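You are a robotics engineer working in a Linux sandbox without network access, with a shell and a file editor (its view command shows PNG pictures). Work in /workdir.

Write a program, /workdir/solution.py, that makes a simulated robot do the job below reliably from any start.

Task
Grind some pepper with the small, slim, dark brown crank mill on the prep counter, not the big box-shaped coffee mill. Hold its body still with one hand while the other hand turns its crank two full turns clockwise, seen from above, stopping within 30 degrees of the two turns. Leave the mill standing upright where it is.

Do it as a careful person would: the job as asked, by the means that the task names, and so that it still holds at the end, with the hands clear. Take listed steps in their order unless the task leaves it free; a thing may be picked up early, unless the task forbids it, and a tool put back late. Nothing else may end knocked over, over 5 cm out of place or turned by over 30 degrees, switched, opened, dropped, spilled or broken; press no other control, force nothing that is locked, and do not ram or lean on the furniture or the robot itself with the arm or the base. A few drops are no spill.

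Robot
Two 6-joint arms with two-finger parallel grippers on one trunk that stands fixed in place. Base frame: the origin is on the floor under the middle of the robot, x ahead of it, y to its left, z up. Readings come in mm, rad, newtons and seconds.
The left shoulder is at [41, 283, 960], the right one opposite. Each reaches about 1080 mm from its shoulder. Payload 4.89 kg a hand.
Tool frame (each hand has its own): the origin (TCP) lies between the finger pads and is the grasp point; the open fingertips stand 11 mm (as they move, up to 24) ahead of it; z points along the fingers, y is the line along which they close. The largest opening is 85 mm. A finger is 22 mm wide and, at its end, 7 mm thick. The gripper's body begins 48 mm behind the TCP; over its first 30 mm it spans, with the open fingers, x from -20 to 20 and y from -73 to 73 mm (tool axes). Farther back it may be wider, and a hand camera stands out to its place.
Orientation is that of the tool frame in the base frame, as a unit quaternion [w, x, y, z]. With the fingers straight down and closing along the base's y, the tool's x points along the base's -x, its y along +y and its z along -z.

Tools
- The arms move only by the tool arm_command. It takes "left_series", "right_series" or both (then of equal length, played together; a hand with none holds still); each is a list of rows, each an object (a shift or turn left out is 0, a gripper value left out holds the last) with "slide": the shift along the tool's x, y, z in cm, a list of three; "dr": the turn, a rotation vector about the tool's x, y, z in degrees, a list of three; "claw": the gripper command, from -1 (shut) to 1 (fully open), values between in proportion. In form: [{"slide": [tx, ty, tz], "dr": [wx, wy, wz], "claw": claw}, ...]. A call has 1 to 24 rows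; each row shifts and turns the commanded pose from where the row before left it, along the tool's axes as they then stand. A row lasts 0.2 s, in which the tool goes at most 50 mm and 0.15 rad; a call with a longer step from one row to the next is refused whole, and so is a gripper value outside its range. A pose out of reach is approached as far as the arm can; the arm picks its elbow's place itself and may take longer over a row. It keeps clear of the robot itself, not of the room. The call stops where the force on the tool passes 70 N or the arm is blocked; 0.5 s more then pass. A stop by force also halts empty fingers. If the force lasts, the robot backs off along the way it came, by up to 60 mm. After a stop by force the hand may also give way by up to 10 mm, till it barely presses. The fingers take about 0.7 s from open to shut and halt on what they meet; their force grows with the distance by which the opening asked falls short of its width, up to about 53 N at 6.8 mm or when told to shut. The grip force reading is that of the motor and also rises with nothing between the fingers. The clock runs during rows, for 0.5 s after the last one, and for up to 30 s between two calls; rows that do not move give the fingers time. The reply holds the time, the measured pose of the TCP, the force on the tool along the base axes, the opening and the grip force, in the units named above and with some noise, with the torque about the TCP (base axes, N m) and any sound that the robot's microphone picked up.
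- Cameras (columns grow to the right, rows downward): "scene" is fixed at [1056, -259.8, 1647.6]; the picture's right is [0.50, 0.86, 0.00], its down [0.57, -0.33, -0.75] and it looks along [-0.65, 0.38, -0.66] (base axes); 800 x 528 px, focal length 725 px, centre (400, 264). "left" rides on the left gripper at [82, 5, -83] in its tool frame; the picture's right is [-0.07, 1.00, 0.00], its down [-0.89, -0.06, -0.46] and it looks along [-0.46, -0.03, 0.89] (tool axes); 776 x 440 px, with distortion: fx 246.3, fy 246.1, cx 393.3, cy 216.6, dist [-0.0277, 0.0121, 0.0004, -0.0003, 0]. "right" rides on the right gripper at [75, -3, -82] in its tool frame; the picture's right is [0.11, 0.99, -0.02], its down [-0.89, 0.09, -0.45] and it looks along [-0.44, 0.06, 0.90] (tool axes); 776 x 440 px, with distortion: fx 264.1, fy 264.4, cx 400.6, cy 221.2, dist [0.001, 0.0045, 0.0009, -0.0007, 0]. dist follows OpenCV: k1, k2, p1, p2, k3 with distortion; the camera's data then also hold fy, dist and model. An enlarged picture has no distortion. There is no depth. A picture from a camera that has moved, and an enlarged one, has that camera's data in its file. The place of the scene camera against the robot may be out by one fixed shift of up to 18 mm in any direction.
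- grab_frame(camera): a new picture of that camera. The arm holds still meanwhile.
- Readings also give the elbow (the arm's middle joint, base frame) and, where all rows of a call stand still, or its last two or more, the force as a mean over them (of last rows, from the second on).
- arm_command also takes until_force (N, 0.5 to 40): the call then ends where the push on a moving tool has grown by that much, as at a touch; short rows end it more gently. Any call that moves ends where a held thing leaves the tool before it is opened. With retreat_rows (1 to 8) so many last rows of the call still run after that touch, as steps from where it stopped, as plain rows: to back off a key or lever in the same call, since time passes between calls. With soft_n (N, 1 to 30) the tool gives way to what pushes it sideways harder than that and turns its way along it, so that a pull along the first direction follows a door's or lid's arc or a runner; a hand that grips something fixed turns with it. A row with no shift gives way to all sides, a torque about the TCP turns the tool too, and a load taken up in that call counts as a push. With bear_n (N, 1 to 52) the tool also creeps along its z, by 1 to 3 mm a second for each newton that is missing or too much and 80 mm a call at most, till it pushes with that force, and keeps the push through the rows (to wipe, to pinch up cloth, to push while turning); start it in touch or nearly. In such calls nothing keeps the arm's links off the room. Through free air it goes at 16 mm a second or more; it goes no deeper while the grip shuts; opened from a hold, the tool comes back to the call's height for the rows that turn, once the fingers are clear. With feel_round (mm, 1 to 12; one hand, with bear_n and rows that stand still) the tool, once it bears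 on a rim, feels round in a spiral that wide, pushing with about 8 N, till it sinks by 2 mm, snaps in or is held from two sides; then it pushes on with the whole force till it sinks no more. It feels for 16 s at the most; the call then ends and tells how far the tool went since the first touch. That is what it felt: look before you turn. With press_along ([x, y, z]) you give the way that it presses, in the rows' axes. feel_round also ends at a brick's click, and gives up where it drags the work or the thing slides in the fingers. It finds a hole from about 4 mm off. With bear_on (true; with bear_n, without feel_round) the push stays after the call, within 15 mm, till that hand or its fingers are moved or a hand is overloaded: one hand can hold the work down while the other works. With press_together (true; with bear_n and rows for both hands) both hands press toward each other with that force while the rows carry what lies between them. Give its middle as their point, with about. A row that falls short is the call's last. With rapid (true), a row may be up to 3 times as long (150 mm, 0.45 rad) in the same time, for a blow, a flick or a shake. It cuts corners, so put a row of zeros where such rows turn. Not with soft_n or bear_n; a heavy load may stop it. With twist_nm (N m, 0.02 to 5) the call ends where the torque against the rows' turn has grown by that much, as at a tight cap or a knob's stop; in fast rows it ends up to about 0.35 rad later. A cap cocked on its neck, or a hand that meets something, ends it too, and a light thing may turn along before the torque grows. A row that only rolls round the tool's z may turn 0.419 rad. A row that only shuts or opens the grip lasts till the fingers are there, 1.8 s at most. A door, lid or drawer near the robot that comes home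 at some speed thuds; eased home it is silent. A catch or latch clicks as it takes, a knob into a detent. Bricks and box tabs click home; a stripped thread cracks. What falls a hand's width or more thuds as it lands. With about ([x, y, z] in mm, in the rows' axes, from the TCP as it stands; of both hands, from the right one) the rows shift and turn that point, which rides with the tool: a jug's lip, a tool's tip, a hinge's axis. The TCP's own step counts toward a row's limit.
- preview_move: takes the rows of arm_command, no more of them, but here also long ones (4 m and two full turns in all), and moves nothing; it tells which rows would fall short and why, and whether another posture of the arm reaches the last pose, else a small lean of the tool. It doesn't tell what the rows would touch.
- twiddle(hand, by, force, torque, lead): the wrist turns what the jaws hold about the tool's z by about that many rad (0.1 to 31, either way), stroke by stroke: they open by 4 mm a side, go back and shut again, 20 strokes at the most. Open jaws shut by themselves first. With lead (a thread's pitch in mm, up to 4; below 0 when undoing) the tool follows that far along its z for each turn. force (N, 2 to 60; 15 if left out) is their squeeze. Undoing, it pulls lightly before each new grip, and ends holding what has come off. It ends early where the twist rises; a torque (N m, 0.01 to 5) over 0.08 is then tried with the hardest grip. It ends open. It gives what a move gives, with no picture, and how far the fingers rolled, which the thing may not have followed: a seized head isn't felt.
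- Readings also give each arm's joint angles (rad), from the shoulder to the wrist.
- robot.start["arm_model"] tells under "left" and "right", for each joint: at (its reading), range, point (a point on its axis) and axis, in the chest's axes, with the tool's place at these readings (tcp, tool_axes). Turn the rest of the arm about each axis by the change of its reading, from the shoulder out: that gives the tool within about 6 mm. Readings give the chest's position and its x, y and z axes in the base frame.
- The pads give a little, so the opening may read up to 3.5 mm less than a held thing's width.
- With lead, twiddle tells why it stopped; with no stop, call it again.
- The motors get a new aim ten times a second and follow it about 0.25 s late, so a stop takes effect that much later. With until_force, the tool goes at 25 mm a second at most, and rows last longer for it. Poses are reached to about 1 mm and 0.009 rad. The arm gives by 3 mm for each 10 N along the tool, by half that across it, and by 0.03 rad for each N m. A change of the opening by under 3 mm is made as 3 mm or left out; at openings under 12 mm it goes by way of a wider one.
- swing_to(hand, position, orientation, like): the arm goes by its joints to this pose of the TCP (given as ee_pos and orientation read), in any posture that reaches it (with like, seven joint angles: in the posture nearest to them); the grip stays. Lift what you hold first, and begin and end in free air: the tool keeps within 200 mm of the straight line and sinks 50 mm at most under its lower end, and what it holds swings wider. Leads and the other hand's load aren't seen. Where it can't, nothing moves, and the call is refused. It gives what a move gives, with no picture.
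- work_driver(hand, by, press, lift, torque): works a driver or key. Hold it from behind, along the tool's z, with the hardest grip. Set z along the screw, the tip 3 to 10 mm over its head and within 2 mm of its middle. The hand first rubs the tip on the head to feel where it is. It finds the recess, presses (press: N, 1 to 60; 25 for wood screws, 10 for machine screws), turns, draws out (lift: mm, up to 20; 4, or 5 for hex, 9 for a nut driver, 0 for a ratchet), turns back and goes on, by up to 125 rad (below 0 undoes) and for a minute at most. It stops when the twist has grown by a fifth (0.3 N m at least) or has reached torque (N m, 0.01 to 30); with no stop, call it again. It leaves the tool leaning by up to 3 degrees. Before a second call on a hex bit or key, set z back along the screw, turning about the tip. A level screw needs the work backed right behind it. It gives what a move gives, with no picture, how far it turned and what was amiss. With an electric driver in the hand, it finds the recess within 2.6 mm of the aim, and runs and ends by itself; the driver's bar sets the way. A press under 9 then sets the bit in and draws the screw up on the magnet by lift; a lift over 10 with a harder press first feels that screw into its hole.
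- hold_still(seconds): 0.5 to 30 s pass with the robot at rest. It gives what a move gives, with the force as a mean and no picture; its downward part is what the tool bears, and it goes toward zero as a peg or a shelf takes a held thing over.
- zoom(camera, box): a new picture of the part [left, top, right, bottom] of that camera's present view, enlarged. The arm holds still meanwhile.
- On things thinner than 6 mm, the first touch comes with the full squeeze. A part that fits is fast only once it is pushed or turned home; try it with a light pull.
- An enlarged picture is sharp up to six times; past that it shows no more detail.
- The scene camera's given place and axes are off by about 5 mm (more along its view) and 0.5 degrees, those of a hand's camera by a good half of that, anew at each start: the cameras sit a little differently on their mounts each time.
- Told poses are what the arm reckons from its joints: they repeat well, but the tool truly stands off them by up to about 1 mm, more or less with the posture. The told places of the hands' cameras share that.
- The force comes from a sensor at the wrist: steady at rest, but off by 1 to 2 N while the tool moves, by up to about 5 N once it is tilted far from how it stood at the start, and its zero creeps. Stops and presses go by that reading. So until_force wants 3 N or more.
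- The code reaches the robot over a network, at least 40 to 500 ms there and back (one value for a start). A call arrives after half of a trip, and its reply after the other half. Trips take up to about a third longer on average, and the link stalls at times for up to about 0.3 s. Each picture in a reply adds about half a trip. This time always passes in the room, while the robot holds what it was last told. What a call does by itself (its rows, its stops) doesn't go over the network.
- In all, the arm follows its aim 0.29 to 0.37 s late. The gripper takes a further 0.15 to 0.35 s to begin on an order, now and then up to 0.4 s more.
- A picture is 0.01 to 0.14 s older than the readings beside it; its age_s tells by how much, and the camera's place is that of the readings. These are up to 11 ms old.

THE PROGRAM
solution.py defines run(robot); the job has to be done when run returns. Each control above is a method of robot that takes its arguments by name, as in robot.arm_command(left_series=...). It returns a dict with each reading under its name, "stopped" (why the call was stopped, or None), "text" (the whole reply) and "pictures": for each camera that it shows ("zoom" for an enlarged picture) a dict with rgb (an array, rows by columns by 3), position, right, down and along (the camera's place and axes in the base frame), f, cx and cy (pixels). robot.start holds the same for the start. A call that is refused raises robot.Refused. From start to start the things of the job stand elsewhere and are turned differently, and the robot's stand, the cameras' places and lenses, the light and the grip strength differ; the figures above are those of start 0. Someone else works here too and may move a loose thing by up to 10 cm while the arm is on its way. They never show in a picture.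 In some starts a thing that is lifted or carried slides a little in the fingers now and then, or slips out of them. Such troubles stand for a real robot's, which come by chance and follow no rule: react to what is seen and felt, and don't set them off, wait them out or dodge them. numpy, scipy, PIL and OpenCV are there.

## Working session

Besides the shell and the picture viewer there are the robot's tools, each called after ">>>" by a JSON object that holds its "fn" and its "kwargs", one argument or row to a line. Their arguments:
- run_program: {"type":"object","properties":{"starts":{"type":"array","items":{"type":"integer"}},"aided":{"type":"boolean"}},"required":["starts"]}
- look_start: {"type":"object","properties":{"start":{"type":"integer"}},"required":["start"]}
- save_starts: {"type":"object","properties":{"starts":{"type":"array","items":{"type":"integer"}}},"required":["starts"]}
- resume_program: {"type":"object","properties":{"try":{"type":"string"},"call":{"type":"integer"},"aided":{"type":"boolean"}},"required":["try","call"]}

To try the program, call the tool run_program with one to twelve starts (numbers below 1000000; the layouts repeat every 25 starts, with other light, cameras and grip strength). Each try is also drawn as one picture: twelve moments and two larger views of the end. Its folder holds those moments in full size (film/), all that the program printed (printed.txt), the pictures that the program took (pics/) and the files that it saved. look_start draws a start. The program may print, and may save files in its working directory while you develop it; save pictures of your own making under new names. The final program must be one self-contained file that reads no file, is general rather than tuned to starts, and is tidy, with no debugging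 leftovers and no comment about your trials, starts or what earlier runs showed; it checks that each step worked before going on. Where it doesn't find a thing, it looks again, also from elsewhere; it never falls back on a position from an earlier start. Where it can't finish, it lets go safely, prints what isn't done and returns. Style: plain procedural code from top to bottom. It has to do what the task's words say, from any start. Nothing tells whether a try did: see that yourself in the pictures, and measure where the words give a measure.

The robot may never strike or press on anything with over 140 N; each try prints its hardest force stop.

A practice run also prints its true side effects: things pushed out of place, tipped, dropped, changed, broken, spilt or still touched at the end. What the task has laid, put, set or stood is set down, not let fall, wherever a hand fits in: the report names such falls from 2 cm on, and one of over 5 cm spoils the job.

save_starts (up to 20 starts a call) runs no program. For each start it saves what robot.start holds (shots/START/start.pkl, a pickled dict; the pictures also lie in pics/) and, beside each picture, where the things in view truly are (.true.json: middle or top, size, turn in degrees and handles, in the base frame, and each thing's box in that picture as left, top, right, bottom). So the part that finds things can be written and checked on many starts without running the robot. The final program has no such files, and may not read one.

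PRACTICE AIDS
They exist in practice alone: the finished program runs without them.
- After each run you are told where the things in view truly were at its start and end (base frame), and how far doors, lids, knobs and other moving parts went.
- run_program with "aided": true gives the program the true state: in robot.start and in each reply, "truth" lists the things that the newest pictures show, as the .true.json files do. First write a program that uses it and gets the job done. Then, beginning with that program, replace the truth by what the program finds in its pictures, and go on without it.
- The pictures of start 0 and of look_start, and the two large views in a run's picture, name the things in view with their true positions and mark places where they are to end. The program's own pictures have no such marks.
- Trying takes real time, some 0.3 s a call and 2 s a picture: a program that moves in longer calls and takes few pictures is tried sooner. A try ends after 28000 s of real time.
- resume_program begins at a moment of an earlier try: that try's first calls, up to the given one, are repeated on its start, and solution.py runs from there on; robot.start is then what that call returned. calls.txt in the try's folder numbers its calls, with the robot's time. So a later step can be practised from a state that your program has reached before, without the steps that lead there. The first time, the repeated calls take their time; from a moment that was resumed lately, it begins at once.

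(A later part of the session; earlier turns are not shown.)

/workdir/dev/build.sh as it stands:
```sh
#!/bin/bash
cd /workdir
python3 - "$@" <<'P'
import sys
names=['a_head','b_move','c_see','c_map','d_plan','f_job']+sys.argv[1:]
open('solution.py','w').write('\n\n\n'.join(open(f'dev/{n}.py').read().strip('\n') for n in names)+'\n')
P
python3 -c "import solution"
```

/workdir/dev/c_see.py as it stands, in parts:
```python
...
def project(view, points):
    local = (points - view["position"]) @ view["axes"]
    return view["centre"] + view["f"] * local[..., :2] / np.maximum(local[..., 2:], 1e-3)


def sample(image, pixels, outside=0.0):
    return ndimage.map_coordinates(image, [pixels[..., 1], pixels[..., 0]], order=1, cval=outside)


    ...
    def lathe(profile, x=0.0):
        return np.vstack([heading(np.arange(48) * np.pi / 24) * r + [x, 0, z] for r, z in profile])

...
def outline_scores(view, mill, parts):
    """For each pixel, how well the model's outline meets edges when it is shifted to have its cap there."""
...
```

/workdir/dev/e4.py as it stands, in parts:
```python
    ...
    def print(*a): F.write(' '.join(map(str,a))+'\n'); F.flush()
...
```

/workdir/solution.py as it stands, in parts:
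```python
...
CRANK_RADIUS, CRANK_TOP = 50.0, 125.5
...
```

```bash
cd /workdir && dev/build.sh && wc -l solution.py && sed -n 1,330p solution.py
```

```text
756 solution.py
"""Hold the pepper mill with one hand and turn its crank twice clockwise with the other.

The mill is found in wide views and measured by fitting its outline to close ones. Stereo pictures show
what stands round it. A side grip and crank strokes are planned that keep the hands clear of these things
and of each other. The turned angle is counted, and checked by camera before the mill is let go.

Lengths are in mm and angles in rad, in the base frame unless a comment says otherwise.
"""
import itertools

import cv2
import numpy as np
from scipy import ndimage
from scipy.optimize import least_squares
from scipy.spatial import KDTree
from scipy.spatial.distance import cdist
from scipy.spatial.transform import Rotation

UP = np.array([0.0, 0.0, 1.0])
SIDE = {"left": 1, "right": -1}
OTHER = {"left": "right", "right": "left"}
TWO_TURNS = 4 * np.pi
NEAR_ENOUGH = np.radians(12)
ATTEMPTS = 6

# The mill at size 1. Heights count from its foot.
BODY_RADIUS, BODY_TOP = 28.0, 112.0
CAP_RADIUS, CAP_TOP = 19.3, 120.5
CRANK_RADIUS, CRANK_TOP = 50.0, 125.5
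KNOB_RADIUS, KNOB_TOP = 8.7, 151.5

# The right arm; the left one is its mirror image.
SHOULDER = np.array([60.0, -420.0, 960.0])
UPPER_ARM, FOREARM, WRIST_OFFSET, WRIST_LINK, HAND_LENGTH = 425.0, 392.0, 133.7, 100.0, 242.0
FULL_OPENING = 85.0
ROBOT_FRONT = 190.0  # what lies behind this x is the robot's own stand

# Balls (x, y, z, radius in the tool frame) that cover a half-open hand without its camera.
HAND_BALLS = np.array(
    [(0, side * y, z, r) for side in (1, -1) for y, z, r in
     [(18, 12, 13), (18, -4, 13), (18, -26, 18), (38, -27, 15), (47, -48, 14), (55, -71, 14), (20, -68, 26)]]
    + [(0, 0, z, 42) for z in (-125, -160, -200, -242)]
    + [(-33, 0, -92, 21), (-33, 0, -110, 21), (55, 0, -115, 13)], float)

HOLD_DEPTH = 9.0       # the mill's axis lies this far ahead of the holding hand's TCP
HOLD_RUN_UP = 85.0     # the holding hand comes down this far behind its grip,
HOLD_LIFT = 190.0      # from this height
HOVER = 70.0           # the cranking hand comes down on the knob from this height
TOUCH = 12.0           # newtons at which a hand that should meet nothing stops
STEP = np.radians(15)  # crank strokes are planned in steps of this angle
MAP_CELL = 1.5         # the clutter is mapped on a grid of this width

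# How far ahead and aside a hand goes, and how it leans, to look over the counter.
LOOKOUTS = [(520, 130, 0.75), (640, 330, 0.6), (400, 110, 0.25)]
# Distance, slant and roll of the camera for the close views of the mill.
CLOSE_VIEWS = [(360, 0, 0), (280, 0.5, 0), (230, 0, 1.4), (220, 0, 0), (230, 0, -1.4), (280, -0.5, 0)]


class Trouble(Exception):
    """A step of the job did not work."""


def require(condition, complaint):
    if not condition:
        raise Trouble(complaint)


# ---------------------------------------------------------------- geometry

def unit(v):
    return v / np.linalg.norm(v, axis=-1, keepdims=True)


def dot(a, b):
    return np.sum(a * b, axis=-1)


def heading(angle):
    return np.stack([np.cos(angle), np.sin(angle), np.zeros_like(angle)], axis=-1)


def wrap(angle):
    return (angle + np.pi) % (2 * np.pi) - np.pi


def turn(rotation_vector):
    return Rotation.from_rotvec(rotation_vector).as_matrix()


def tool_axes(yaw, lean):
    """Tool axes with a level closing line and the fingers leant from straight down toward yaw."""
    z = heading(yaw) * np.sin(lean) - UP * np.cos(lean)
    y = heading(yaw + np.pi / 2)
    return np.stack([np.cross(y, z), y, z], axis=-1)


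def shoulder(hand):
    return SHOULDER * [1, -SIDE[hand], 1]


def bearing(hand, point):
    x, y, _ = point - shoulder(hand)
    return np.arctan2(y, x)


def posture(hand, position, axes, wrist_over=False):
    """Joint angles for tool poses, whether they are well within range, and balls that cover the arm.

    With wrist_over the wrist is folded so that it stands above a level hand.
    """
    mirror = np.array([1.0, -SIDE[hand], 1.0])
    x, y, z = np.moveaxis(axes * np.outer(mirror, mirror), -1, 0)
    wrist = position * mirror - SHOULDER - HAND_LENGTH * z
    radius = np.maximum(np.hypot(wrist[..., 0], wrist[..., 1]), WRIST_OFFSET)
    pan = np.arctan2(wrist[..., 1], wrist[..., 0]) - np.arcsin(WRIST_OFFSET / radius)
    out, across = heading(pan), heading(pan + np.pi / 2)
    link = unit(np.cross(z, across) + 1e-9)
    fold = np.where(wrist_over & (link[..., 2] > 0), -1, 1)
    link = link * fold[..., None]
    bend = fold * np.arccos(np.clip(dot(z, across), -1, 1))
    pitch = np.arctan2(-link[..., 2], dot(link, out))
    roll = np.arctan2(dot(link, y), -dot(link, x))
    joint = wrist - WRIST_LINK * link
    far, high = dot(joint, out), joint[..., 2]
    elbow = np.arccos(np.clip((far**2 + high**2 - UPPER_ARM**2 - FOREARM**2) / (2 * UPPER_ARM * FOREARM), -1, 1))
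    lift = np.arctan2(far, high) - np.arctan2(FOREARM * np.sin(elbow), UPPER_ARM + FOREARM * np.cos(elbow))
    nod = lift + elbow - pitch
    angles = np.stack([pan, lift, 0 * pan, elbow, nod, bend, roll], axis=-1)
    easy = ((radius > 245) & (wrist[..., 0] > 70) & (elbow > 0.4) & (elbow < 2.65) & (nod > -1.0) & (nod < 3.3)
            & (abs(bend) > 0.4) & (abs(bend) < 2.5) & (abs(roll) < 2.85))
    upper = UPPER_ARM * (out * np.sin(lift)[..., None] + UP * np.cos(lift)[..., None])
    lower = joint - WRIST_OFFSET * across
    centres = ([wrist + (joint - wrist) * t for t in (0.5, 1.15)]
               + [lower + across * d for d in (-15, 65)]
               + [upper + (lower - upper) * t for t in (0, 0.2, 0.4, 0.6, 0.8)]
               + [upper * t + WRIST_OFFSET * across for t in (0, 0.25, 0.5, 0.75, 1)])
    centres = (np.stack(centres, axis=-2) + SHOULDER) * mirror
    return angles, easy, np.concatenate([centres, np.full_like(centres[..., :1], 62.0)], axis=-1)


def occupied(state, hand, position, axes, wrist_over=False):
    """Whether tool poses are in easy reach, and balls that cover hand, camera and arm there."""
    _, easy, arm = posture(hand, position, axes, wrist_over)
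    camera = [[*(state["mount"][hand] + [4, y, -17]), 17] for y in (-8, 8)]
    balls = np.vstack([HAND_BALLS, camera])
    centres = position[..., None, :] + balls[:, :3] @ np.swapaxes(axes, -1, -2)
    radii = np.broadcast_to(balls[:, 3:], centres[..., :1].shape)
    return easy, np.concatenate([np.concatenate([centres, radii], axis=-1), arm], axis=-2)


def gap(moving, fixed):
    """Least distance between each of several sets of balls and one fixed set."""
    flat = moving.reshape(-1, 4)
    nearest = (cdist(flat[:, :3], fixed[:, :3]) - fixed[:, 3]).min(axis=1) - flat[:, 3]
    return nearest.reshape(moving.shape[:-1]).min(axis=-1)


# ---------------------------------------------------------------- moving

def tool_pose(state, hand):
    w, x, y, z = state["reading"][hand + "_orientation"]
    return np.array(state["reading"][hand + "_ee_pos"], float), Rotation.from_quat([x, y, z, w]).as_matrix()


def take_reading(state, reply):
    """Keep a reply's readings. After a stop the hands are commanded from where they stand."""
    state["reading"] = reply
    if reply["stopped"]:
        state["aim"] = {hand: tool_pose(state, hand) for hand in SIDE}
        raise Trouble(reply["stopped"])


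def follow(state, hand, poses, **limits):
    """Move a hand from its commanded pose through the given poses, one row each."""
    rows = [{"slide": (axes.T @ (goal - position) / 10).tolist(),
             "dr": Rotation.from_matrix(axes.T @ goal_axes).as_rotvec(degrees=True).tolist()}
            for (position, axes), (goal, goal_axes) in zip([state["aim"][hand], *poses], poses)]
    for first in range(0, len(rows), 24):
        take_reading(state, state["robot"].arm_command(**{hand + "_series": rows[first:first + 24]}, **limits))
        state["aim"][hand] = poses[first:first + 24][-1]


def slide(state, hand, shift, **limits):
    """Shift a hand along a straight line."""
    position, axes = state["aim"][hand]
    shares = np.linspace(0, 1, int(np.linalg.norm(shift) / 25) + 2)[1:]
    follow(state, hand, [(position + share * shift, axes) for share in shares], **limits)


def orbit(state, hand, centre, angle):
    """Turn a hand about the upright line through centre."""
    position, axes = state["aim"][hand]
    spins = turn(np.linspace(0, angle, int(abs(angle) / 0.13) + 2)[1:, None] * UP)
    follow(state, hand, [(centre + spin @ (position - centre), spin @ axes) for spin in spins])


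def true_up(state, hand):
    """Check that a free hand stands where it was sent, and take out a small drift."""
    goal, measured = state["aim"][hand], tool_pose(state, hand)
    error = np.linalg.norm(goal[0] - measured[0])
    if error > 1.5:
        state["aim"][hand] = measured
        require(error < 8, f"the {hand} hand did not get where it was sent")
        follow(state, hand, [goal])


def swing(state, hand, position, axes, wrist_over=False):
    """Go through free air by the joints."""
    require(hand not in state["lowered"], f"the {hand} hand is not in free air")
    x, y, z, w = Rotation.from_matrix(axes).as_quat().tolist()
    take_reading(state, state["robot"].swing_to(hand=hand, position=position.tolist(), orientation=[w, x, y, z],
                                                like=posture(hand, position, axes, wrist_over)[0].tolist()))
    state["aim"][hand] = position, axes


def set_opening(state, hand, opening):
    rows = [{"claw": float(2 * opening / FULL_OPENING - 1)}, {}]
    take_reading(state, state["robot"].arm_command(**{hand + "_series": rows}))


def park(state, hand, ahead=410.0, aside=290.0, lean=0.5):
    """Put a hand high on its own side, looking over the counter."""
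    swing(state, hand, np.array([ahead, aside * SIDE[hand], 1320.0]), tool_axes(-0.5 * SIDE[hand], lean))


def aim_camera(state, hand, target, distance, slant=0.0, roll=0.0):
    """Point a hand's camera at a target as steeply as its reach and the other arm allow; tells whether it could."""
    other = OTHER[hand]
    folded = state["reading"][other + "_joint angles"][5] < 0
    other_balls = occupied(state, other, *tool_pose(state, other), wrist_over=folded)[1]
    for lean, swerve in itertools.product(np.radians(np.arange(0, 61, 10)), (0, -0.5 * SIDE[hand])):
        sight = tool_axes(bearing(hand, target) + swerve, lean) @ turn([slant, 0, 0]) @ turn([0, 0, roll])
        axes = sight @ turn([0, np.radians(15), 0])
        position = target - distance * sight[:, 2] - axes @ state["mount"][hand]
        easy, balls = occupied(state, hand, position, axes)
        if easy and gap(balls, other_balls) > 25 and position[2] > target[2] + 90:
            try:
                swing(state, hand, position, axes)
            except state["robot"].Refused:
                continue
            return True
    return False


# ---------------------------------------------------------------- seeing the mill

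def make_view(state, camera, picture):
    """A picture without distortion, with its camera and a mask of what the hand's own fingers leave free."""
    f, cx, cy = picture["f"], picture["cx"], picture["cy"]
    lens = np.array([[f, 0, cx], [0, picture.get("fy", f), cy], [0, 0, 1]])
    colour = cv2.undistort(picture["rgb"].astype(np.float32) + 8, lens, np.array(picture.get("dist", [0] * 5), float),
                           None, np.array([[f, 0, cx], [0, f, cy], [0, 0, 1]]))
    grey = colour.mean(axis=2)
    view = {"camera": camera, "position": np.array(picture["position"], float), "f": f,
            "axes": np.column_stack([picture["right"], picture["down"], picture["along"]]),
            "centre": np.array([cx, cy]) - 0.5, "colour": colour, "grey": grey,
            "free": ndimage.binary_erosion(grey > 7, iterations=2)}
    if camera in SIDE:
        rows, columns = np.indices(grey.shape)
        rays = np.stack([(columns - cx) / f, (rows - cy) / f, np.ones(grey.shape)], axis=-1)
        rays = rays @ view["axes"].T @ tool_pose(state, camera)[1]
        mount = state["mount"][camera]
        near, far = (mount + rays * (mount[0] - x) / np.maximum(-rays[..., :1], 1e-6) for x in (14, -14))
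        beside_gap = abs(far[..., 1]) > state["reading"][camera + "_grip_width"] / 2 - 4
        view["free"] &= (abs(near[..., 1]) > 85) | (near[..., 2] > np.where(beside_gap, 24, -25))
    return view


def take_view(state, camera):
    return make_view(state, camera, state["robot"].grab_frame(camera=camera)["pictures"][camera])


def project(view, points):
    local = (points - view["position"]) @ view["axes"]
    return view["centre"] + view["f"] * local[..., :2] / np.maximum(local[..., 2:], 1e-3)


def sample(image, pixels, outside=0.0):
    return ndimage.map_coordinates(image, [pixels[..., 1], pixels[..., 0]], order=1, cval=outside)


def lattice(low, high, spacing):
    return np.stack(np.meshgrid(*[np.arange(a, b + 0.01, spacing) for a, b in zip(low, high)], indexing="ij"), axis=-1)


def best_of(points, scores):
    return points[np.unravel_index(scores.argmax(), scores.shape)]


def mill_likeness(view, feet):
    """From -1 to 1 for each foot point: is there a slim dark column with a bright cap before a lighter ground?"""
    toward = unit((view["position"] - feet) * [1, 1, 0] + 1e-6)
    aside = np.cross(UP, toward)
    image = np.log(np.where(view["free"], view["grey"], np.nan))

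    def shades(spots):
        return np.array([sample(image, project(view, feet + t * toward + a * aside + h * UP), np.nan)
                         for t, a, h in spots])

    body = shades([(18, a, h) for a in (-13, 13) for h in (20, 50, 75, 98)])
    around = shades([(0, a, h) for a in (-40, 40) for h in (65, 90, 115)]
                    + [(58, 0, 0), (35, 48, 0), (35, -48, 0), (-33, 25, 115), (-33, -25, 115)])
    cap = shades([(0, a, CAP_TOP) for a in (-7, 7)])
    seen = np.isfinite(body).sum(axis=0)
    dark = (np.nansum(body, axis=0) / np.maximum(seen, 1) + np.fmax.reduce(body, axis=0)) / 2
    around, cap = (np.nan_to_num(np.clip((part - dark) / 0.6, -1, 1)).mean(axis=0) for part in (around, cap))
    return (0.7 * around + 0.3 * cap) * seen / len(body)


def search_mill(views, rejected):
    """The foot point within the arms' reach that looks most like the mill in all views together."""
    feet = lattice((240, -500, 760), (1080, 500, 1040), 10)
    total = np.zeros(feet.shape[:-1])
    for view in views:
        likeness = np.maximum(mill_likeness(view, feet), 0)**2
        total += ndimage.maximum_filter(likeness, 3) if view["camera"] == "scene" else likeness
    for foot in rejected:
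        total[np.linalg.norm((feet - foot)[..., :2], axis=-1) < 50] *= 0.6
    return best_of(feet, total)


def mill_parts():
    """Convex parts from the top down, as points in the mill's frame, and whether each is darker than its ground."""
    def lathe(profile, x=0.0):
        return np.vstack([heading(np.arange(48) * np.pi / 24) * r + [x, 0, z] for r, z in profile])

    knob = [(KNOB_RADIUS - 3, CRANK_TOP - 0.5), (KNOB_RADIUS, CRANK_TOP + 2.5), (KNOB_RADIUS, KNOB_TOP - 4),
            (KNOB_RADIUS - 1, KNOB_TOP - 1.5), (KNOB_RADIUS - 4, KNOB_TOP)]
    body = [(23, 58), (BODY_RADIUS, BODY_TOP - 7), (BODY_RADIUS - 1.5, BODY_TOP - 2.5), (BODY_RADIUS - 6, BODY_TOP)]
    return {"knob": (lathe(knob, CRANK_RADIUS), True),
```

```bash
cd /workdir && sed -n 330,756p solution.py
```

```text
    return {"knob": (lathe(knob, CRANK_RADIUS), True),
            "arm": (np.array(list(itertools.product((-4, CRANK_RADIUS + 4), (-4, 4), (CRANK_TOP - 4, CRANK_TOP)))), False),
            "cap": (lathe([(CAP_RADIUS, BODY_TOP + 1), (CAP_RADIUS, CAP_TOP)]), False),
            "body": (lathe(body), True)}


def placed(mill, points):
    return mill["foot"] + mill["size"] * points @ turn(mill["angle"] * UP).T


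def outlines(view, mill, parts):
    """For each part its visible outline: points in the mill's frame, pixels, and normals toward the lighter side."""
    found, covers = {}, []
    for name, (points, dark) in parts.items():
        pixels = project(view, placed(mill, points))
        hull = cv2.convexHull(pixels.astype(np.float32), returnPoints=False)[:, 0]
        loop = np.append(hull, hull[0])
        sides = np.diff(pixels[loop], axis=0)
        outward = unit(sides[:, ::-1] * [1, -1] + 1e-9)
        length = np.append(0, np.cumsum(np.linalg.norm(sides, axis=1)))
        at = (np.arange(48) + 0.5) / 48 * length[-1]
        edge = np.column_stack([np.interp(at, length, column) for column in points[loop].T])
        edge_pixels = project(view, placed(mill, edge))
        normals = outward[np.searchsorted(length, at) - 1] * (1 if dark else -1)
        shown = np.ones(len(at), bool)
        for directions, offsets in covers:
            shown &= (edge_pixels @ directions.T - offsets).max(axis=1) > 1
        covers.append((outward, dot(outward, pixels[hull])))
        found[name] = edge[shown], edge_pixels[shown], normals[shown]
    return found


def find_edges(view, pixels, normals, reach):
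    """Offset along each normal to the best step from dark to light within reach, and its clarity from 0 to 1."""
    offsets = np.arange(-reach - 2, reach + 2.01, 0.25)
    profile = sample(view["grey"], pixels[:, None] + offsets[:, None] * normals[:, None]) + 1
    slope = ndimage.gaussian_filter1d(profile, 2.5, axis=1, order=1) * np.exp(-0.5 * (offsets / reach)**2)
    best = slope[:, 8:-8].argmax(axis=1) + 8
    each = np.arange(len(best))
    return offsets[best], np.clip(np.log(profile[each, best + 8] / profile[each, best - 8]) / 0.5, 0, 1)


def support(views, mill, parts):
    """How clearly the outlines of the parts show in the views, from 0 to 1."""
    return np.mean([find_edges(view, pixels, normals, 1.0)[1].sum() / max(len(pixels), 16)
                    for view in views for _, pixels, normals in outlines(view, mill, parts).values()])


def cap_of(mill):
    return mill["foot"] + CAP_TOP * mill["size"] * UP


def knob_of(mill):
    return placed(mill, np.array([CRANK_RADIUS, 0, CRANK_TOP]))


def outline_scores(view, mill, parts):
    """For each pixel, how well the model's outline meets edges when it is shifted to have its cap there."""
    slopes = np.array([ndimage.gaussian_filter(np.log(view["grey"] + 1), 1.2, order) for order in ((0, 1), (1, 0))])
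    slopes /= np.sqrt((slopes**2).sum(axis=0) + 0.1**2)
    _, pixels, normals = (np.vstack(column) for column in zip(*outlines(view, mill, parts).values()))
    offsets = np.clip(np.round(pixels - project(view, cap_of(mill))), -300, 300).astype(int)
    half = abs(offsets).max()
    stencil = np.zeros((2 * half + 1, 2 * half + 1, 2), np.float32)
    np.add.at(stencil, (offsets[:, 1] + half, offsets[:, 0] + half), normals / len(normals))
    return sum(cv2.filter2D(slopes[k], -1, stencil[..., k], borderType=cv2.BORDER_CONSTANT) for k in (0, 1))


def outline_shift(view, mill, parts, limit):
    """The shift in pixels, worth limit mm at most, that best lays the model's outline on the picture."""
    reach = np.ceil(limit * view["f"] / np.linalg.norm(cap_of(mill) - view["position"]))
    shifts = lattice((-reach, -reach), (reach, reach), 1)
    return best_of(shifts, sample(outline_scores(view, mill, parts), project(view, cap_of(mill)) + shifts))


def fit_outlines(views, mill, parts, doubt, shift_limit=7):
    """Draw the model onto the edges in the views of one camera, whose seat on its mount is fitted along.

    doubt is the expected error of the cap's place (3 values), of the size and of the crank angle.
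    Gives the mill and the views with their camera set right.
    """
    scale = np.concatenate([doubt, [2.5, 2.5, 10], [0.005] * 3])

    def adjusted(change):
        change = change * scale
        return ({"foot": mill["foot"] + change[:3] - change[3] * CAP_TOP * UP, "size": mill["size"] + change[3],
                 "angle": mill["angle"] + change[4]},
                [{**view, "position": view["position"] + view["axes"] @ change[5:8],
                  "axes": view["axes"] @ turn(change[8:])} for view in views])

    def misfit(change, matches, tolerance):
        model, cameras = adjusted(change)
        errors = [2 * change]
        for index, points, targets, normals, clarity in matches:
            error = dot(project(cameras[index], placed(model, points)) - targets, normals) / tolerance
            errors.append(clarity * np.sign(error) * np.sqrt(np.log1p(error**2)))
        return np.concatenate(errors)

    change = np.zeros(len(scale))
    for stage, reach in enumerate((3, 3, 2, 2)):
        model, cameras = adjusted(change)
        matches = []
        for index, view in enumerate(cameras):
            shift = outline_shift(view, model, parts, shift_limit) if stage == 0 else 0
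            for points, pixels, normals in outlines(view, model, parts).values():
                offsets, clarity = find_edges(view, pixels + shift, normals, reach)
                matches.append((index, points, pixels + shift + offsets[:, None] * normals, normals, clarity))
        change = least_squares(misfit, change, args=(matches, 2 if stage == 0 else reach / 3), max_nfev=15).x
    return adjusted(change)


def fit_mill(views, guess, known):
    """Place, size and crank angle of the mill from close views of one camera.

    With known, the guess is an earlier measurement; else it may be off by some centimetres.
    """
    parts = mill_parts()
    round_parts = {name: parts[name] for name in ("cap", "body")}
    doubt = [5, 5, 2, 0.005, 0.2] if known else [20, 20, 20, 0.05, 0.2]
    if not known:
        caps = lattice(cap_of(guess) - 60, cap_of(guess) + 60, 3)
        sizes = np.arange(0.85, 1.16, 0.05)
        scores = np.array([sum(sample(ndimage.maximum_filter(outline_scores(view, {**guess, "size": size}, round_parts), 3),
                                      project(view, caps)) for view in views) for size in sizes])
        size = best_of(sizes, scores.max(axis=(1, 2, 3)))
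        guess = {**guess, "foot": best_of(caps, scores.max(axis=0)) - CAP_TOP * size * UP, "size": size}
    mill, cameras = fit_outlines(views, guess, round_parts, doubt)
    crank = {name: parts[name] for name in ("knob", "arm")}
    angle = max(np.radians(np.arange(0, 360, 3)), key=lambda angle: support(cameras, {**mill, "angle": angle}, crank))
    mill, cameras = fit_outlines(views, {**(guess if known else mill), "angle": angle}, parts, doubt)
    require(support(cameras, mill, parts) > (0.4 if known else 0.5) and abs(mill["size"] - 1) < 0.2,
            "the close views do not show the mill where it was expected")
    return mill


def measure_mill(state, hand, guess, known):
    """Look at the mill from several sides with one hand's camera and fit the model to the views."""
    set_opening(state, hand, FULL_OPENING)
    views = [take_view(state, hand) for view in CLOSE_VIEWS if aim_camera(state, hand, cap_of(guess), *view)]
    require(len(views) >= 3, "the camera can't get round the mill")
    return fit_mill(views, guess, known)


def find_mill(state):
    """Look over the counter with all cameras, from new places after each miss, and measure the likeliest find."""
    for hand in sorted(SIDE, key=lambda hand: -SIDE[hand] * tool_pose(state, hand)[0][1]):
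        park(state, hand)
    views = []
    for hand in SIDE:
        for lookout in (LOOKOUTS[len(state["rejected"]) % len(LOOKOUTS)], ()):
            park(state, hand, *lookout)
            views.append(take_view(state, hand))
    foot = search_mill([*views, take_view(state, "scene")], state["rejected"])
    hand = "left" if foot[1] > 0 else "right"
    try:
        return measure_mill(state, hand, {"foot": foot, "size": 1.0, "angle": 0.0}, known=False)
    except Trouble:
        state["rejected"].append(foot)
        raise
    finally:
        park(state, hand)


def check_mill_in_place(state, hand, mill):
    """Make sure, by one picture of the holding hand, that the mill still stands as it was measured."""
    parts = mill_parts()
    seen, cameras = fit_outlines([take_view(state, hand)], mill, parts, [20, 20, 0.5, 0.002, 0.05], shift_limit=12)
    _, aside, ahead = abs((seen["foot"] - mill["foot"]) @ state["aim"][hand][1])
    clarity = support(cameras, seen, {name: parts[name] for name in ("knob", "cap", "body")})
    require(clarity > 0.42 and aside < 11 and ahead < 20, "the mill is not seen where it was measured")


# ---------------------------------------------------------------- seeing the clutter

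def raised_points(views, counter):
    """Points on things that stand on the counter, from three views: the second moved along x, the third along y."""
    eye = views[0]["position"]
    ground = lattice((eye[0] - 500, eye[1] - 600, counter), (eye[0] + 700, eye[1] + 600, counter), MAP_CELL)[:, :, 0]
    pixels = [project(view, ground).astype(np.float32) for view in views]
    flat = [cv2.convertScaleAbs(cv2.remap(view["colour"], spots, None, cv2.INTER_CUBIC))
            for view, spots in zip(views, pixels)]
    free = np.all([sample(view["free"], spots) for view, spots in zip(views, pixels)], axis=0)
    matcher = cv2.StereoSGBM_create(minDisparity=-48, numDisparities=112, blockSize=5, P1=600, P2=2400,
                                    disp12MaxDiff=1, uniquenessRatio=10, speckleWindowSize=60, speckleRange=1)
    rises = []
    for axis in (0, 1):
        base = (views[axis + 1]["position"] - eye)[axis]
        quarters = 1 - axis + (2 if base < 0 else 0)
        disparity = matcher.compute(*(np.rot90(flat[k], quarters).copy() for k in (0, axis + 1))) / 16
        shift = np.maximum(np.rot90(disparity, -quarters) * MAP_CELL, -abs(base) / 2)
        rises.append((eye - ground) * (shift / (shift + abs(base)))[..., None])
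    rise = np.mean(rises, axis=0)
    sure = free & (abs(rises[0] - rises[1])[..., 2] < 11)
    bare = sure & (abs(rise[..., 2]) < 25)
    level = np.median(rise[bare, 2]) if bare.sum() > 2000 else 0.0
    patches = ndimage.label(ndimage.binary_opening(sure & (rise[..., 2] > level + 12), iterations=2))[0]
    return (ground + rise - level * UP)[(patches > 0) & (np.bincount(patches.ravel())[patches] > 80)]


def map_clutter(state, mill):
    """A search tree of points that fill the other things round the mill and on the hands' ways to it."""
    foot, size = mill["foot"], mill["size"]
    clouds = []
    for hand in SIDE:
        for beyond in (70, -170):
            if aim_camera(state, hand, cap_of(mill) + beyond * heading(bearing(hand, foot)), 320):
                inward = np.diag(np.copysign(80, [500, 60 * SIDE[hand], 0] - state["aim"][hand][0]))
                views = [take_view(state, hand)]
                for shift in (inward[0], inward[1] - inward[0]):
                    slide(state, hand, shift)
                    views.append(take_view(state, hand))
                clouds.append(raised_points(views, foot[2]))
        park(state, hand)
    require(clouds, "the mill's surroundings can't be seen")
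    tops = np.unique(np.round(np.vstack(clouds) / 5) * 5, axis=0)
    off_axis, off_knob = cdist([foot[:2], knob_of(mill)[:2]], tops[:, :2])
    tops = tops[(tops[:, 0] > ROBOT_FRONT) & (off_axis > 56 * size) & (off_knob > 25)]
    filled = np.vstack([tops - depth * UP for depth in range(0, 200, 15)])
    return KDTree(filled[filled[:, 2] > foot[2] + 10])


def room_left(clutter, balls):
    """Least distance between each of several sets of balls and the clutter."""
    return (clutter.query(balls[..., :3], distance_upper_bound=100)[0] - balls[..., 3]).min(axis=-1)


# ---------------------------------------------------------------- planning

def knob_pose(mill, angle, yaw, lean):
    """The tool pose that grips the knob at a crank angle, with the fingertips just above the crank's arm."""
    axes = tool_axes(yaw, lean)
    height = CRANK_TOP * mill["size"] + 5 + 12.5 * np.cos(lean) + 11 * abs(np.sin(lean))
    grip = mill["foot"] + CRANK_RADIUS * mill["size"] * heading(angle) + height * UP
    return grip - 12 * axes[..., 2], axes


def hover_offset(axes):
    """From the grip on the knob to a place clear above it."""
    return HOVER * unit(UP - axes[..., 2])


def list_holds(state, mill, clutter, hand):
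    """Level side grips on the mill's body that this hand can reach, each with a cost."""
    holds = []
    for swerve, height in itertools.product(np.radians(np.arange(-100, 101, 10)), (88 * mill["size"], 75, 64)):
        yaw = bearing(hand, mill["foot"]) + swerve
        axes = tool_axes(yaw + np.pi, -np.pi / 2)
        position = mill["foot"] + height * UP - HOLD_DEPTH * heading(yaw)
        run_up = position - np.linspace(0, HOLD_RUN_UP, 5)[:, None] * heading(yaw)
        easy, balls = occupied(state, hand, np.vstack([run_up, run_up[-1] + HOLD_LIFT * UP]), axes, wrist_over=True)
        room = room_left(clutter, balls).min()
        if easy.all() and room > -3:
            failures = sum(old["hand"] == hand and dot(old["axes"][:, 2], axes[:, 2]) > 0.96 for old in state["tried"])
            cost = 0.06 * max(25 - room, 0)**2 + 4 * swerve**2 + 0.3 * (88 * mill["size"] - height) + 15 * failures
            holds.append({"hand": hand, "position": position, "axes": axes, "balls": balls[0], "cost": cost})
    return holds


def cheapest_strokes(penalty, steps):
    """Split a number of crank steps into strokes, given a penalty for each pair of crank step and yaw step.

    Gives the cost and, for each stroke, the crank step and the yaw step at which it begins.
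    """
    count = len(penalty)
    back = np.arange(count - 2)[:, None]
    source = (np.arange(count) + back) % count
    cost, choices = penalty[0], []
    for i in range(steps):
        way_back = np.maximum.accumulate(penalty[i % count][source], axis=0)
        options = cost[source] + np.where(back > 0, 1.5 + way_back, 0)
        choices.append(options.argmin(axis=0))
        cost = np.roll(options.min(axis=0), 1) + penalty[(i + 1) % count]
    strokes, j = [], int(cost.argmin())
    for i in reversed(range(steps)):
        j -= 1
        turned_back = int(choices[i][j % count])
        if turned_back or i == 0:
            strokes.insert(0, (i, j))
        j += turned_back
    return cost.min(), strokes


def plan_cranking(state, mill, clutter, hand, holds):
    """The cheapest pairing of a hold by the other hand with crank strokes by this one.

    The knob is fixed to the crank, so the hand turns with it through a stroke, lets go and turns back.
    Each stroke is given as the hand's yaw at its beginning and the angle that it turns.
    """
    clockwise = -STEP * np.arange(round(2 * np.pi / STEP))
    angle, yaw = np.meshgrid(mill["angle"] + clockwise, mill["angle"] + clockwise, indexing="ij")
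    best, remaining = {"cost": np.inf}, state["remaining"]
    for lean in np.radians([0, 15, -15, 30, -30, 45, -45, 60, -60]):
        position, axes = knob_pose(mill, angle, yaw, lean)
        easy, balls = occupied(state, hand, position, axes)
        easy &= posture(hand, position + hover_offset(axes), axes)[1] & (room_left(clutter, balls) > 0)
        for hold in sorted(holds, key=lambda hold: hold["cost"]):
            base_cost = hold["cost"] + 20 * abs(lean)
            if base_cost >= best["cost"] or not easy.any(axis=1).all():
                break
            clear = np.full(easy.shape, -np.inf)
            clear[easy] = gap(balls[easy], hold["balls"])
            driven_by_friction = np.sin(angle - yaw)**2
            penalty = np.where(clear < 3, np.inf, 0.02 * np.maximum(20 - clear, 0)**2 + 0.2 * driven_by_friction)
            cost, strokes = cheapest_strokes(penalty, int(np.ceil(remaining / STEP - 1e-6)))
            if base_cost + cost < best["cost"]:
                spans = np.diff([STEP * i for i, _ in strokes] + [remaining])
                best = {"cost": base_cost + cost, "hold": hold, "hand": hand, "lean": lean,
                        "strokes": [(mill["angle"] - STEP * j, span) for (_, j), span in zip(strokes, spans)]}
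    return best


# ---------------------------------------------------------------- the job

def check_grips(state, mill, holder, cranking):
    """Make sure that one hand has the mill's body between its fingers and, when cranking, the other the knob."""
    body, knob = (state["reading"][hand + "_grip_width"] for hand in (holder, OTHER[holder]))
    require(abs(body - 2 * BODY_RADIUS * mill["size"]) < 9, "the mill is not in the holding hand")
    require(abs(knob - 2 * KNOB_RADIUS * mill["size"]) < 5 or not cranking, "the knob is not in the cranking hand")


def work_crank(state, mill, plan):
    """Take the knob, turn it through the planned strokes while counting the angle, and lift off again.

    The first grip on the knob confirms the crank's angle, and so fixes the angle at which it has to end.
    """
    hand, yaw = plan["hand"], plan["strokes"][0][0]
    loose = 2 * KNOB_RADIUS * mill["size"] + 16
    position, axes = knob_pose(mill, mill["angle"], yaw, plan["lean"])
    set_opening(state, hand, loose)
    swing(state, hand, position + hover_offset(axes), axes)
    state["lowered"].add(hand)
    try:
        slide(state, hand, -hover_offset(axes), until_force=TOUCH)
        for stroke, (first_yaw, span) in enumerate(plan["strokes"]):
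            if stroke > 0:
                set_opening(state, hand, loose)
                orbit(state, hand, knob_of(mill), first_yaw - yaw)
            true_up(state, hand)
            set_opening(state, hand, 0)
            check_grips(state, mill, OTHER[hand], cranking=True)
            mill.setdefault("end_angle", mill["angle"] - state["remaining"])
            for angle in np.diff(np.linspace(0, span, int(span / 2.2) + 2)):
                orbit(state, hand, mill["foot"], -angle)
                mill["angle"] -= angle
                state["remaining"] -= angle
                check_grips(state, mill, OTHER[hand], cranking=True)
            yaw = first_yaw - span
    finally:
        set_opening(state, hand, loose)
        slide(state, hand, hover_offset(state["aim"][hand][1]))
        state["lowered"].remove(hand)


def grind(state, mill, clutter, hold):
    """Crank the held mill till the camera confirms that the two turns are full."""
    hand = OTHER[hold["hand"]]
    try:
        mill.update(measure_mill(state, hand, mill, known=True))
        for _ in range(ATTEMPTS):
            check_grips(state, mill, hold["hand"], cranking=False)
            plan = plan_cranking(state, mill, clutter, hand, [hold])
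            require(plan["cost"] < np.inf, "the crank can't be turned past the holding hand")
            try:
                work_crank(state, mill, plan)
            except Trouble as trouble:
                print(f"Cranking broken off: {trouble}")
            mill.update(measure_mill(state, hand, mill, known=True))
            if "end_angle" in mill:
                state["remaining"] += wrap(mill["angle"] - mill["end_angle"] - state["remaining"])
            if state["remaining"] < NEAR_ENOUGH:
                break
    finally:
        park(state, hand)


def hold_and_grind(state, mill, clutter, hold):
    """Take the mill's body from the side, have the other hand grind, and let go by the same way."""
    hand, ahead = hold["hand"], hold["axes"][:, 2]
    above = hold["position"] - HOLD_RUN_UP * ahead + HOLD_LIFT * UP
    state["tried"].append(hold)
    set_opening(state, hand, FULL_OPENING)
    swing(state, hand, above, hold["axes"], wrist_over=True)
    state["lowered"].add(hand)
    try:
        for leg in 2 * [-HOLD_LIFT / 2 * UP] + 2 * [HOLD_RUN_UP / 2 * ahead]:
            check_mill_in_place(state, hand, mill)
            slide(state, hand, leg, until_force=TOUCH)
            true_up(state, hand)
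        set_opening(state, hand, 0)
        check_grips(state, mill, hand, cranking=False)
        grind(state, mill, clutter, hold)
    finally:
        set_opening(state, hand, FULL_OPENING)
        slide(state, hand, ahead * dot(above - state["aim"][hand][0], ahead))
        slide(state, hand, above - state["aim"][hand][0])
        state["lowered"].remove(hand)
    check_mill_in_place(state, hand, mill)


def run(robot):
    state = {"robot": robot,
             "reading": robot.start,  # the newest readings
             "aim": {},               # each hand's commanded pose
             "mount": {},             # where each hand's camera sits in its tool frame
             "lowered": set(),        # hands that are down among the things
             "rejected": [],          # finds that turned out not to be the mill
             "tried": [],             # holds taken or attempted so far
             "remaining": TWO_TURNS}  # how far the crank still has to go
    for hand in SIDE:
        position, axes = state["aim"][hand] = tool_pose(state, hand)
        state["mount"][hand] = axes.T @ (robot.start["pictures"][hand]["position"] - position)
    for _ in range(ATTEMPTS):
        try:
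            mill = find_mill(state)
            clutter = map_clutter(state, mill)
            plan = min((plan_cranking(state, mill, clutter, hand, list_holds(state, mill, clutter, OTHER[hand]))
                        for hand in SIDE), key=lambda plan: plan["cost"])
            require(plan["cost"] < np.inf, "there is no room for both hands at the mill")
            hold_and_grind(state, mill, clutter, plan["hold"])
        except (Trouble, robot.Refused) as trouble:
            print(f"A step did not work: {trouble}")
        if state["remaining"] < NEAR_ENOUGH or state["lowered"]:
            break
    turned = np.degrees(TWO_TURNS - state["remaining"])
    print(f"{'Done' if abs(turned - 720) < 30 else 'Not done'}: the crank went {turned:.0f} of 720 degrees clockwise.")
    for hand in state["lowered"]:
        print(f"Not done: the {hand} hand could not be drawn clear of the mill.")
```

```bash
cd /workdir && (python3 -m pyflakes solution.py; python3 -m pycodestyle --max-line-length=120 solution.py) 2>&1 | head; awk 'length>120{print FNR": "length}' solution.py; python3 - <<'E'
import ast,re
s=open('/workdir/solution.py').read()
t=ast.parse(s)
names=[]
for n in t.body:
    if isinstance(n,ast.Assign):
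        for tg in n.targets:
            for x in ast.walk(tg):
                if isinstance(x,ast.Name): names.append(x.id)
    elif isinstance(n,(ast.FunctionDef,ast.ClassDef)): names.append(n.name)
    elif isinstance(n,(ast.Import,ast.ImportFrom)):
        names+= [a.asname or a.name for a in n.names]
for n in names:
    if len(re.findall(r'\b'+n+r'\b',s))<2: print("unused",n)
E
```

```text
python3.13: No module named pyflakes
python3.13: No module named pycodestyle
331: 123
452: 124
unused run
```

```bash
cd /workdir && python3 - <<'E'
p='dev/c_see.py'
import os
print(os.listdir('dev'))
s=open(p).read()
old='''    return {"knob": (lathe(knob, CRANK_RADIUS), True),
            "arm": (np.array(list(itertools.product((-4, CRANK_RADIUS + 4), (-4, 4), (CRANK_TOP - 4, CRANK_TOP)))), False),
'''
new='''    arm = list(itertools.product((-4, CRANK_RADIUS + 4), (-4, 4), (CRANK_TOP - 4, CRANK_TOP)))
    return {"knob": (lathe(knob, CRANK_RADIUS), True),
            "arm": (np.array(arm), False),
'''
assert old in s
s=s.replace(old,new)
old='''        scores = np.array([sum(sample(ndimage.maximum_filter(outline_scores(view, {**guess, "size": size}, round_parts), 3),
                                      project(view, caps)) for view in views) for size in sizes])
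'''
new='''        scores = np.zeros((len(sizes), *caps.shape[:-1]))
        for (index, size), view in itertools.product(enumerate(sizes), views):
            matches = outline_scores(view, {**guess, "size": size}, round_parts)
            scores[index] += sample(ndimage.maximum_filter(matches, 3), project(view, caps))
'''
assert old in s
s=s.replace(old,new)
open(p,'w').write(s)
E
dev/build.sh && awk 'length>120{print FNR": "length}' solution.py; python3 -c "import solution" ; grep -n -i -E "debug|dbg|truth|trial|pickle|open\(" solution.py; cp solution.py dev/final_v1.py; md5sum solution.py
```

```text
['common.py', 'c_map.py', 't_map.py', 'b_move.py', 'e2.py', 'a_head.py', 'c_see.py', 't_reach.py', 't_plan.py', 'e4.py', 'e1.py', 'v1.py', 'grid.py', 'e3.py', 't_rect.py', 'sum.py', 'fault.py', 'lib0.py', 't_fit2.py', 't2.py', 'f_job.py', 't_fit.py', 'mont.py', 'e5.py', 'build.sh', 'd_plan.py', 'rec.py', 't_shape.py']
09fc085f02647144b5ff5f0b47f0d563  solution.py
```

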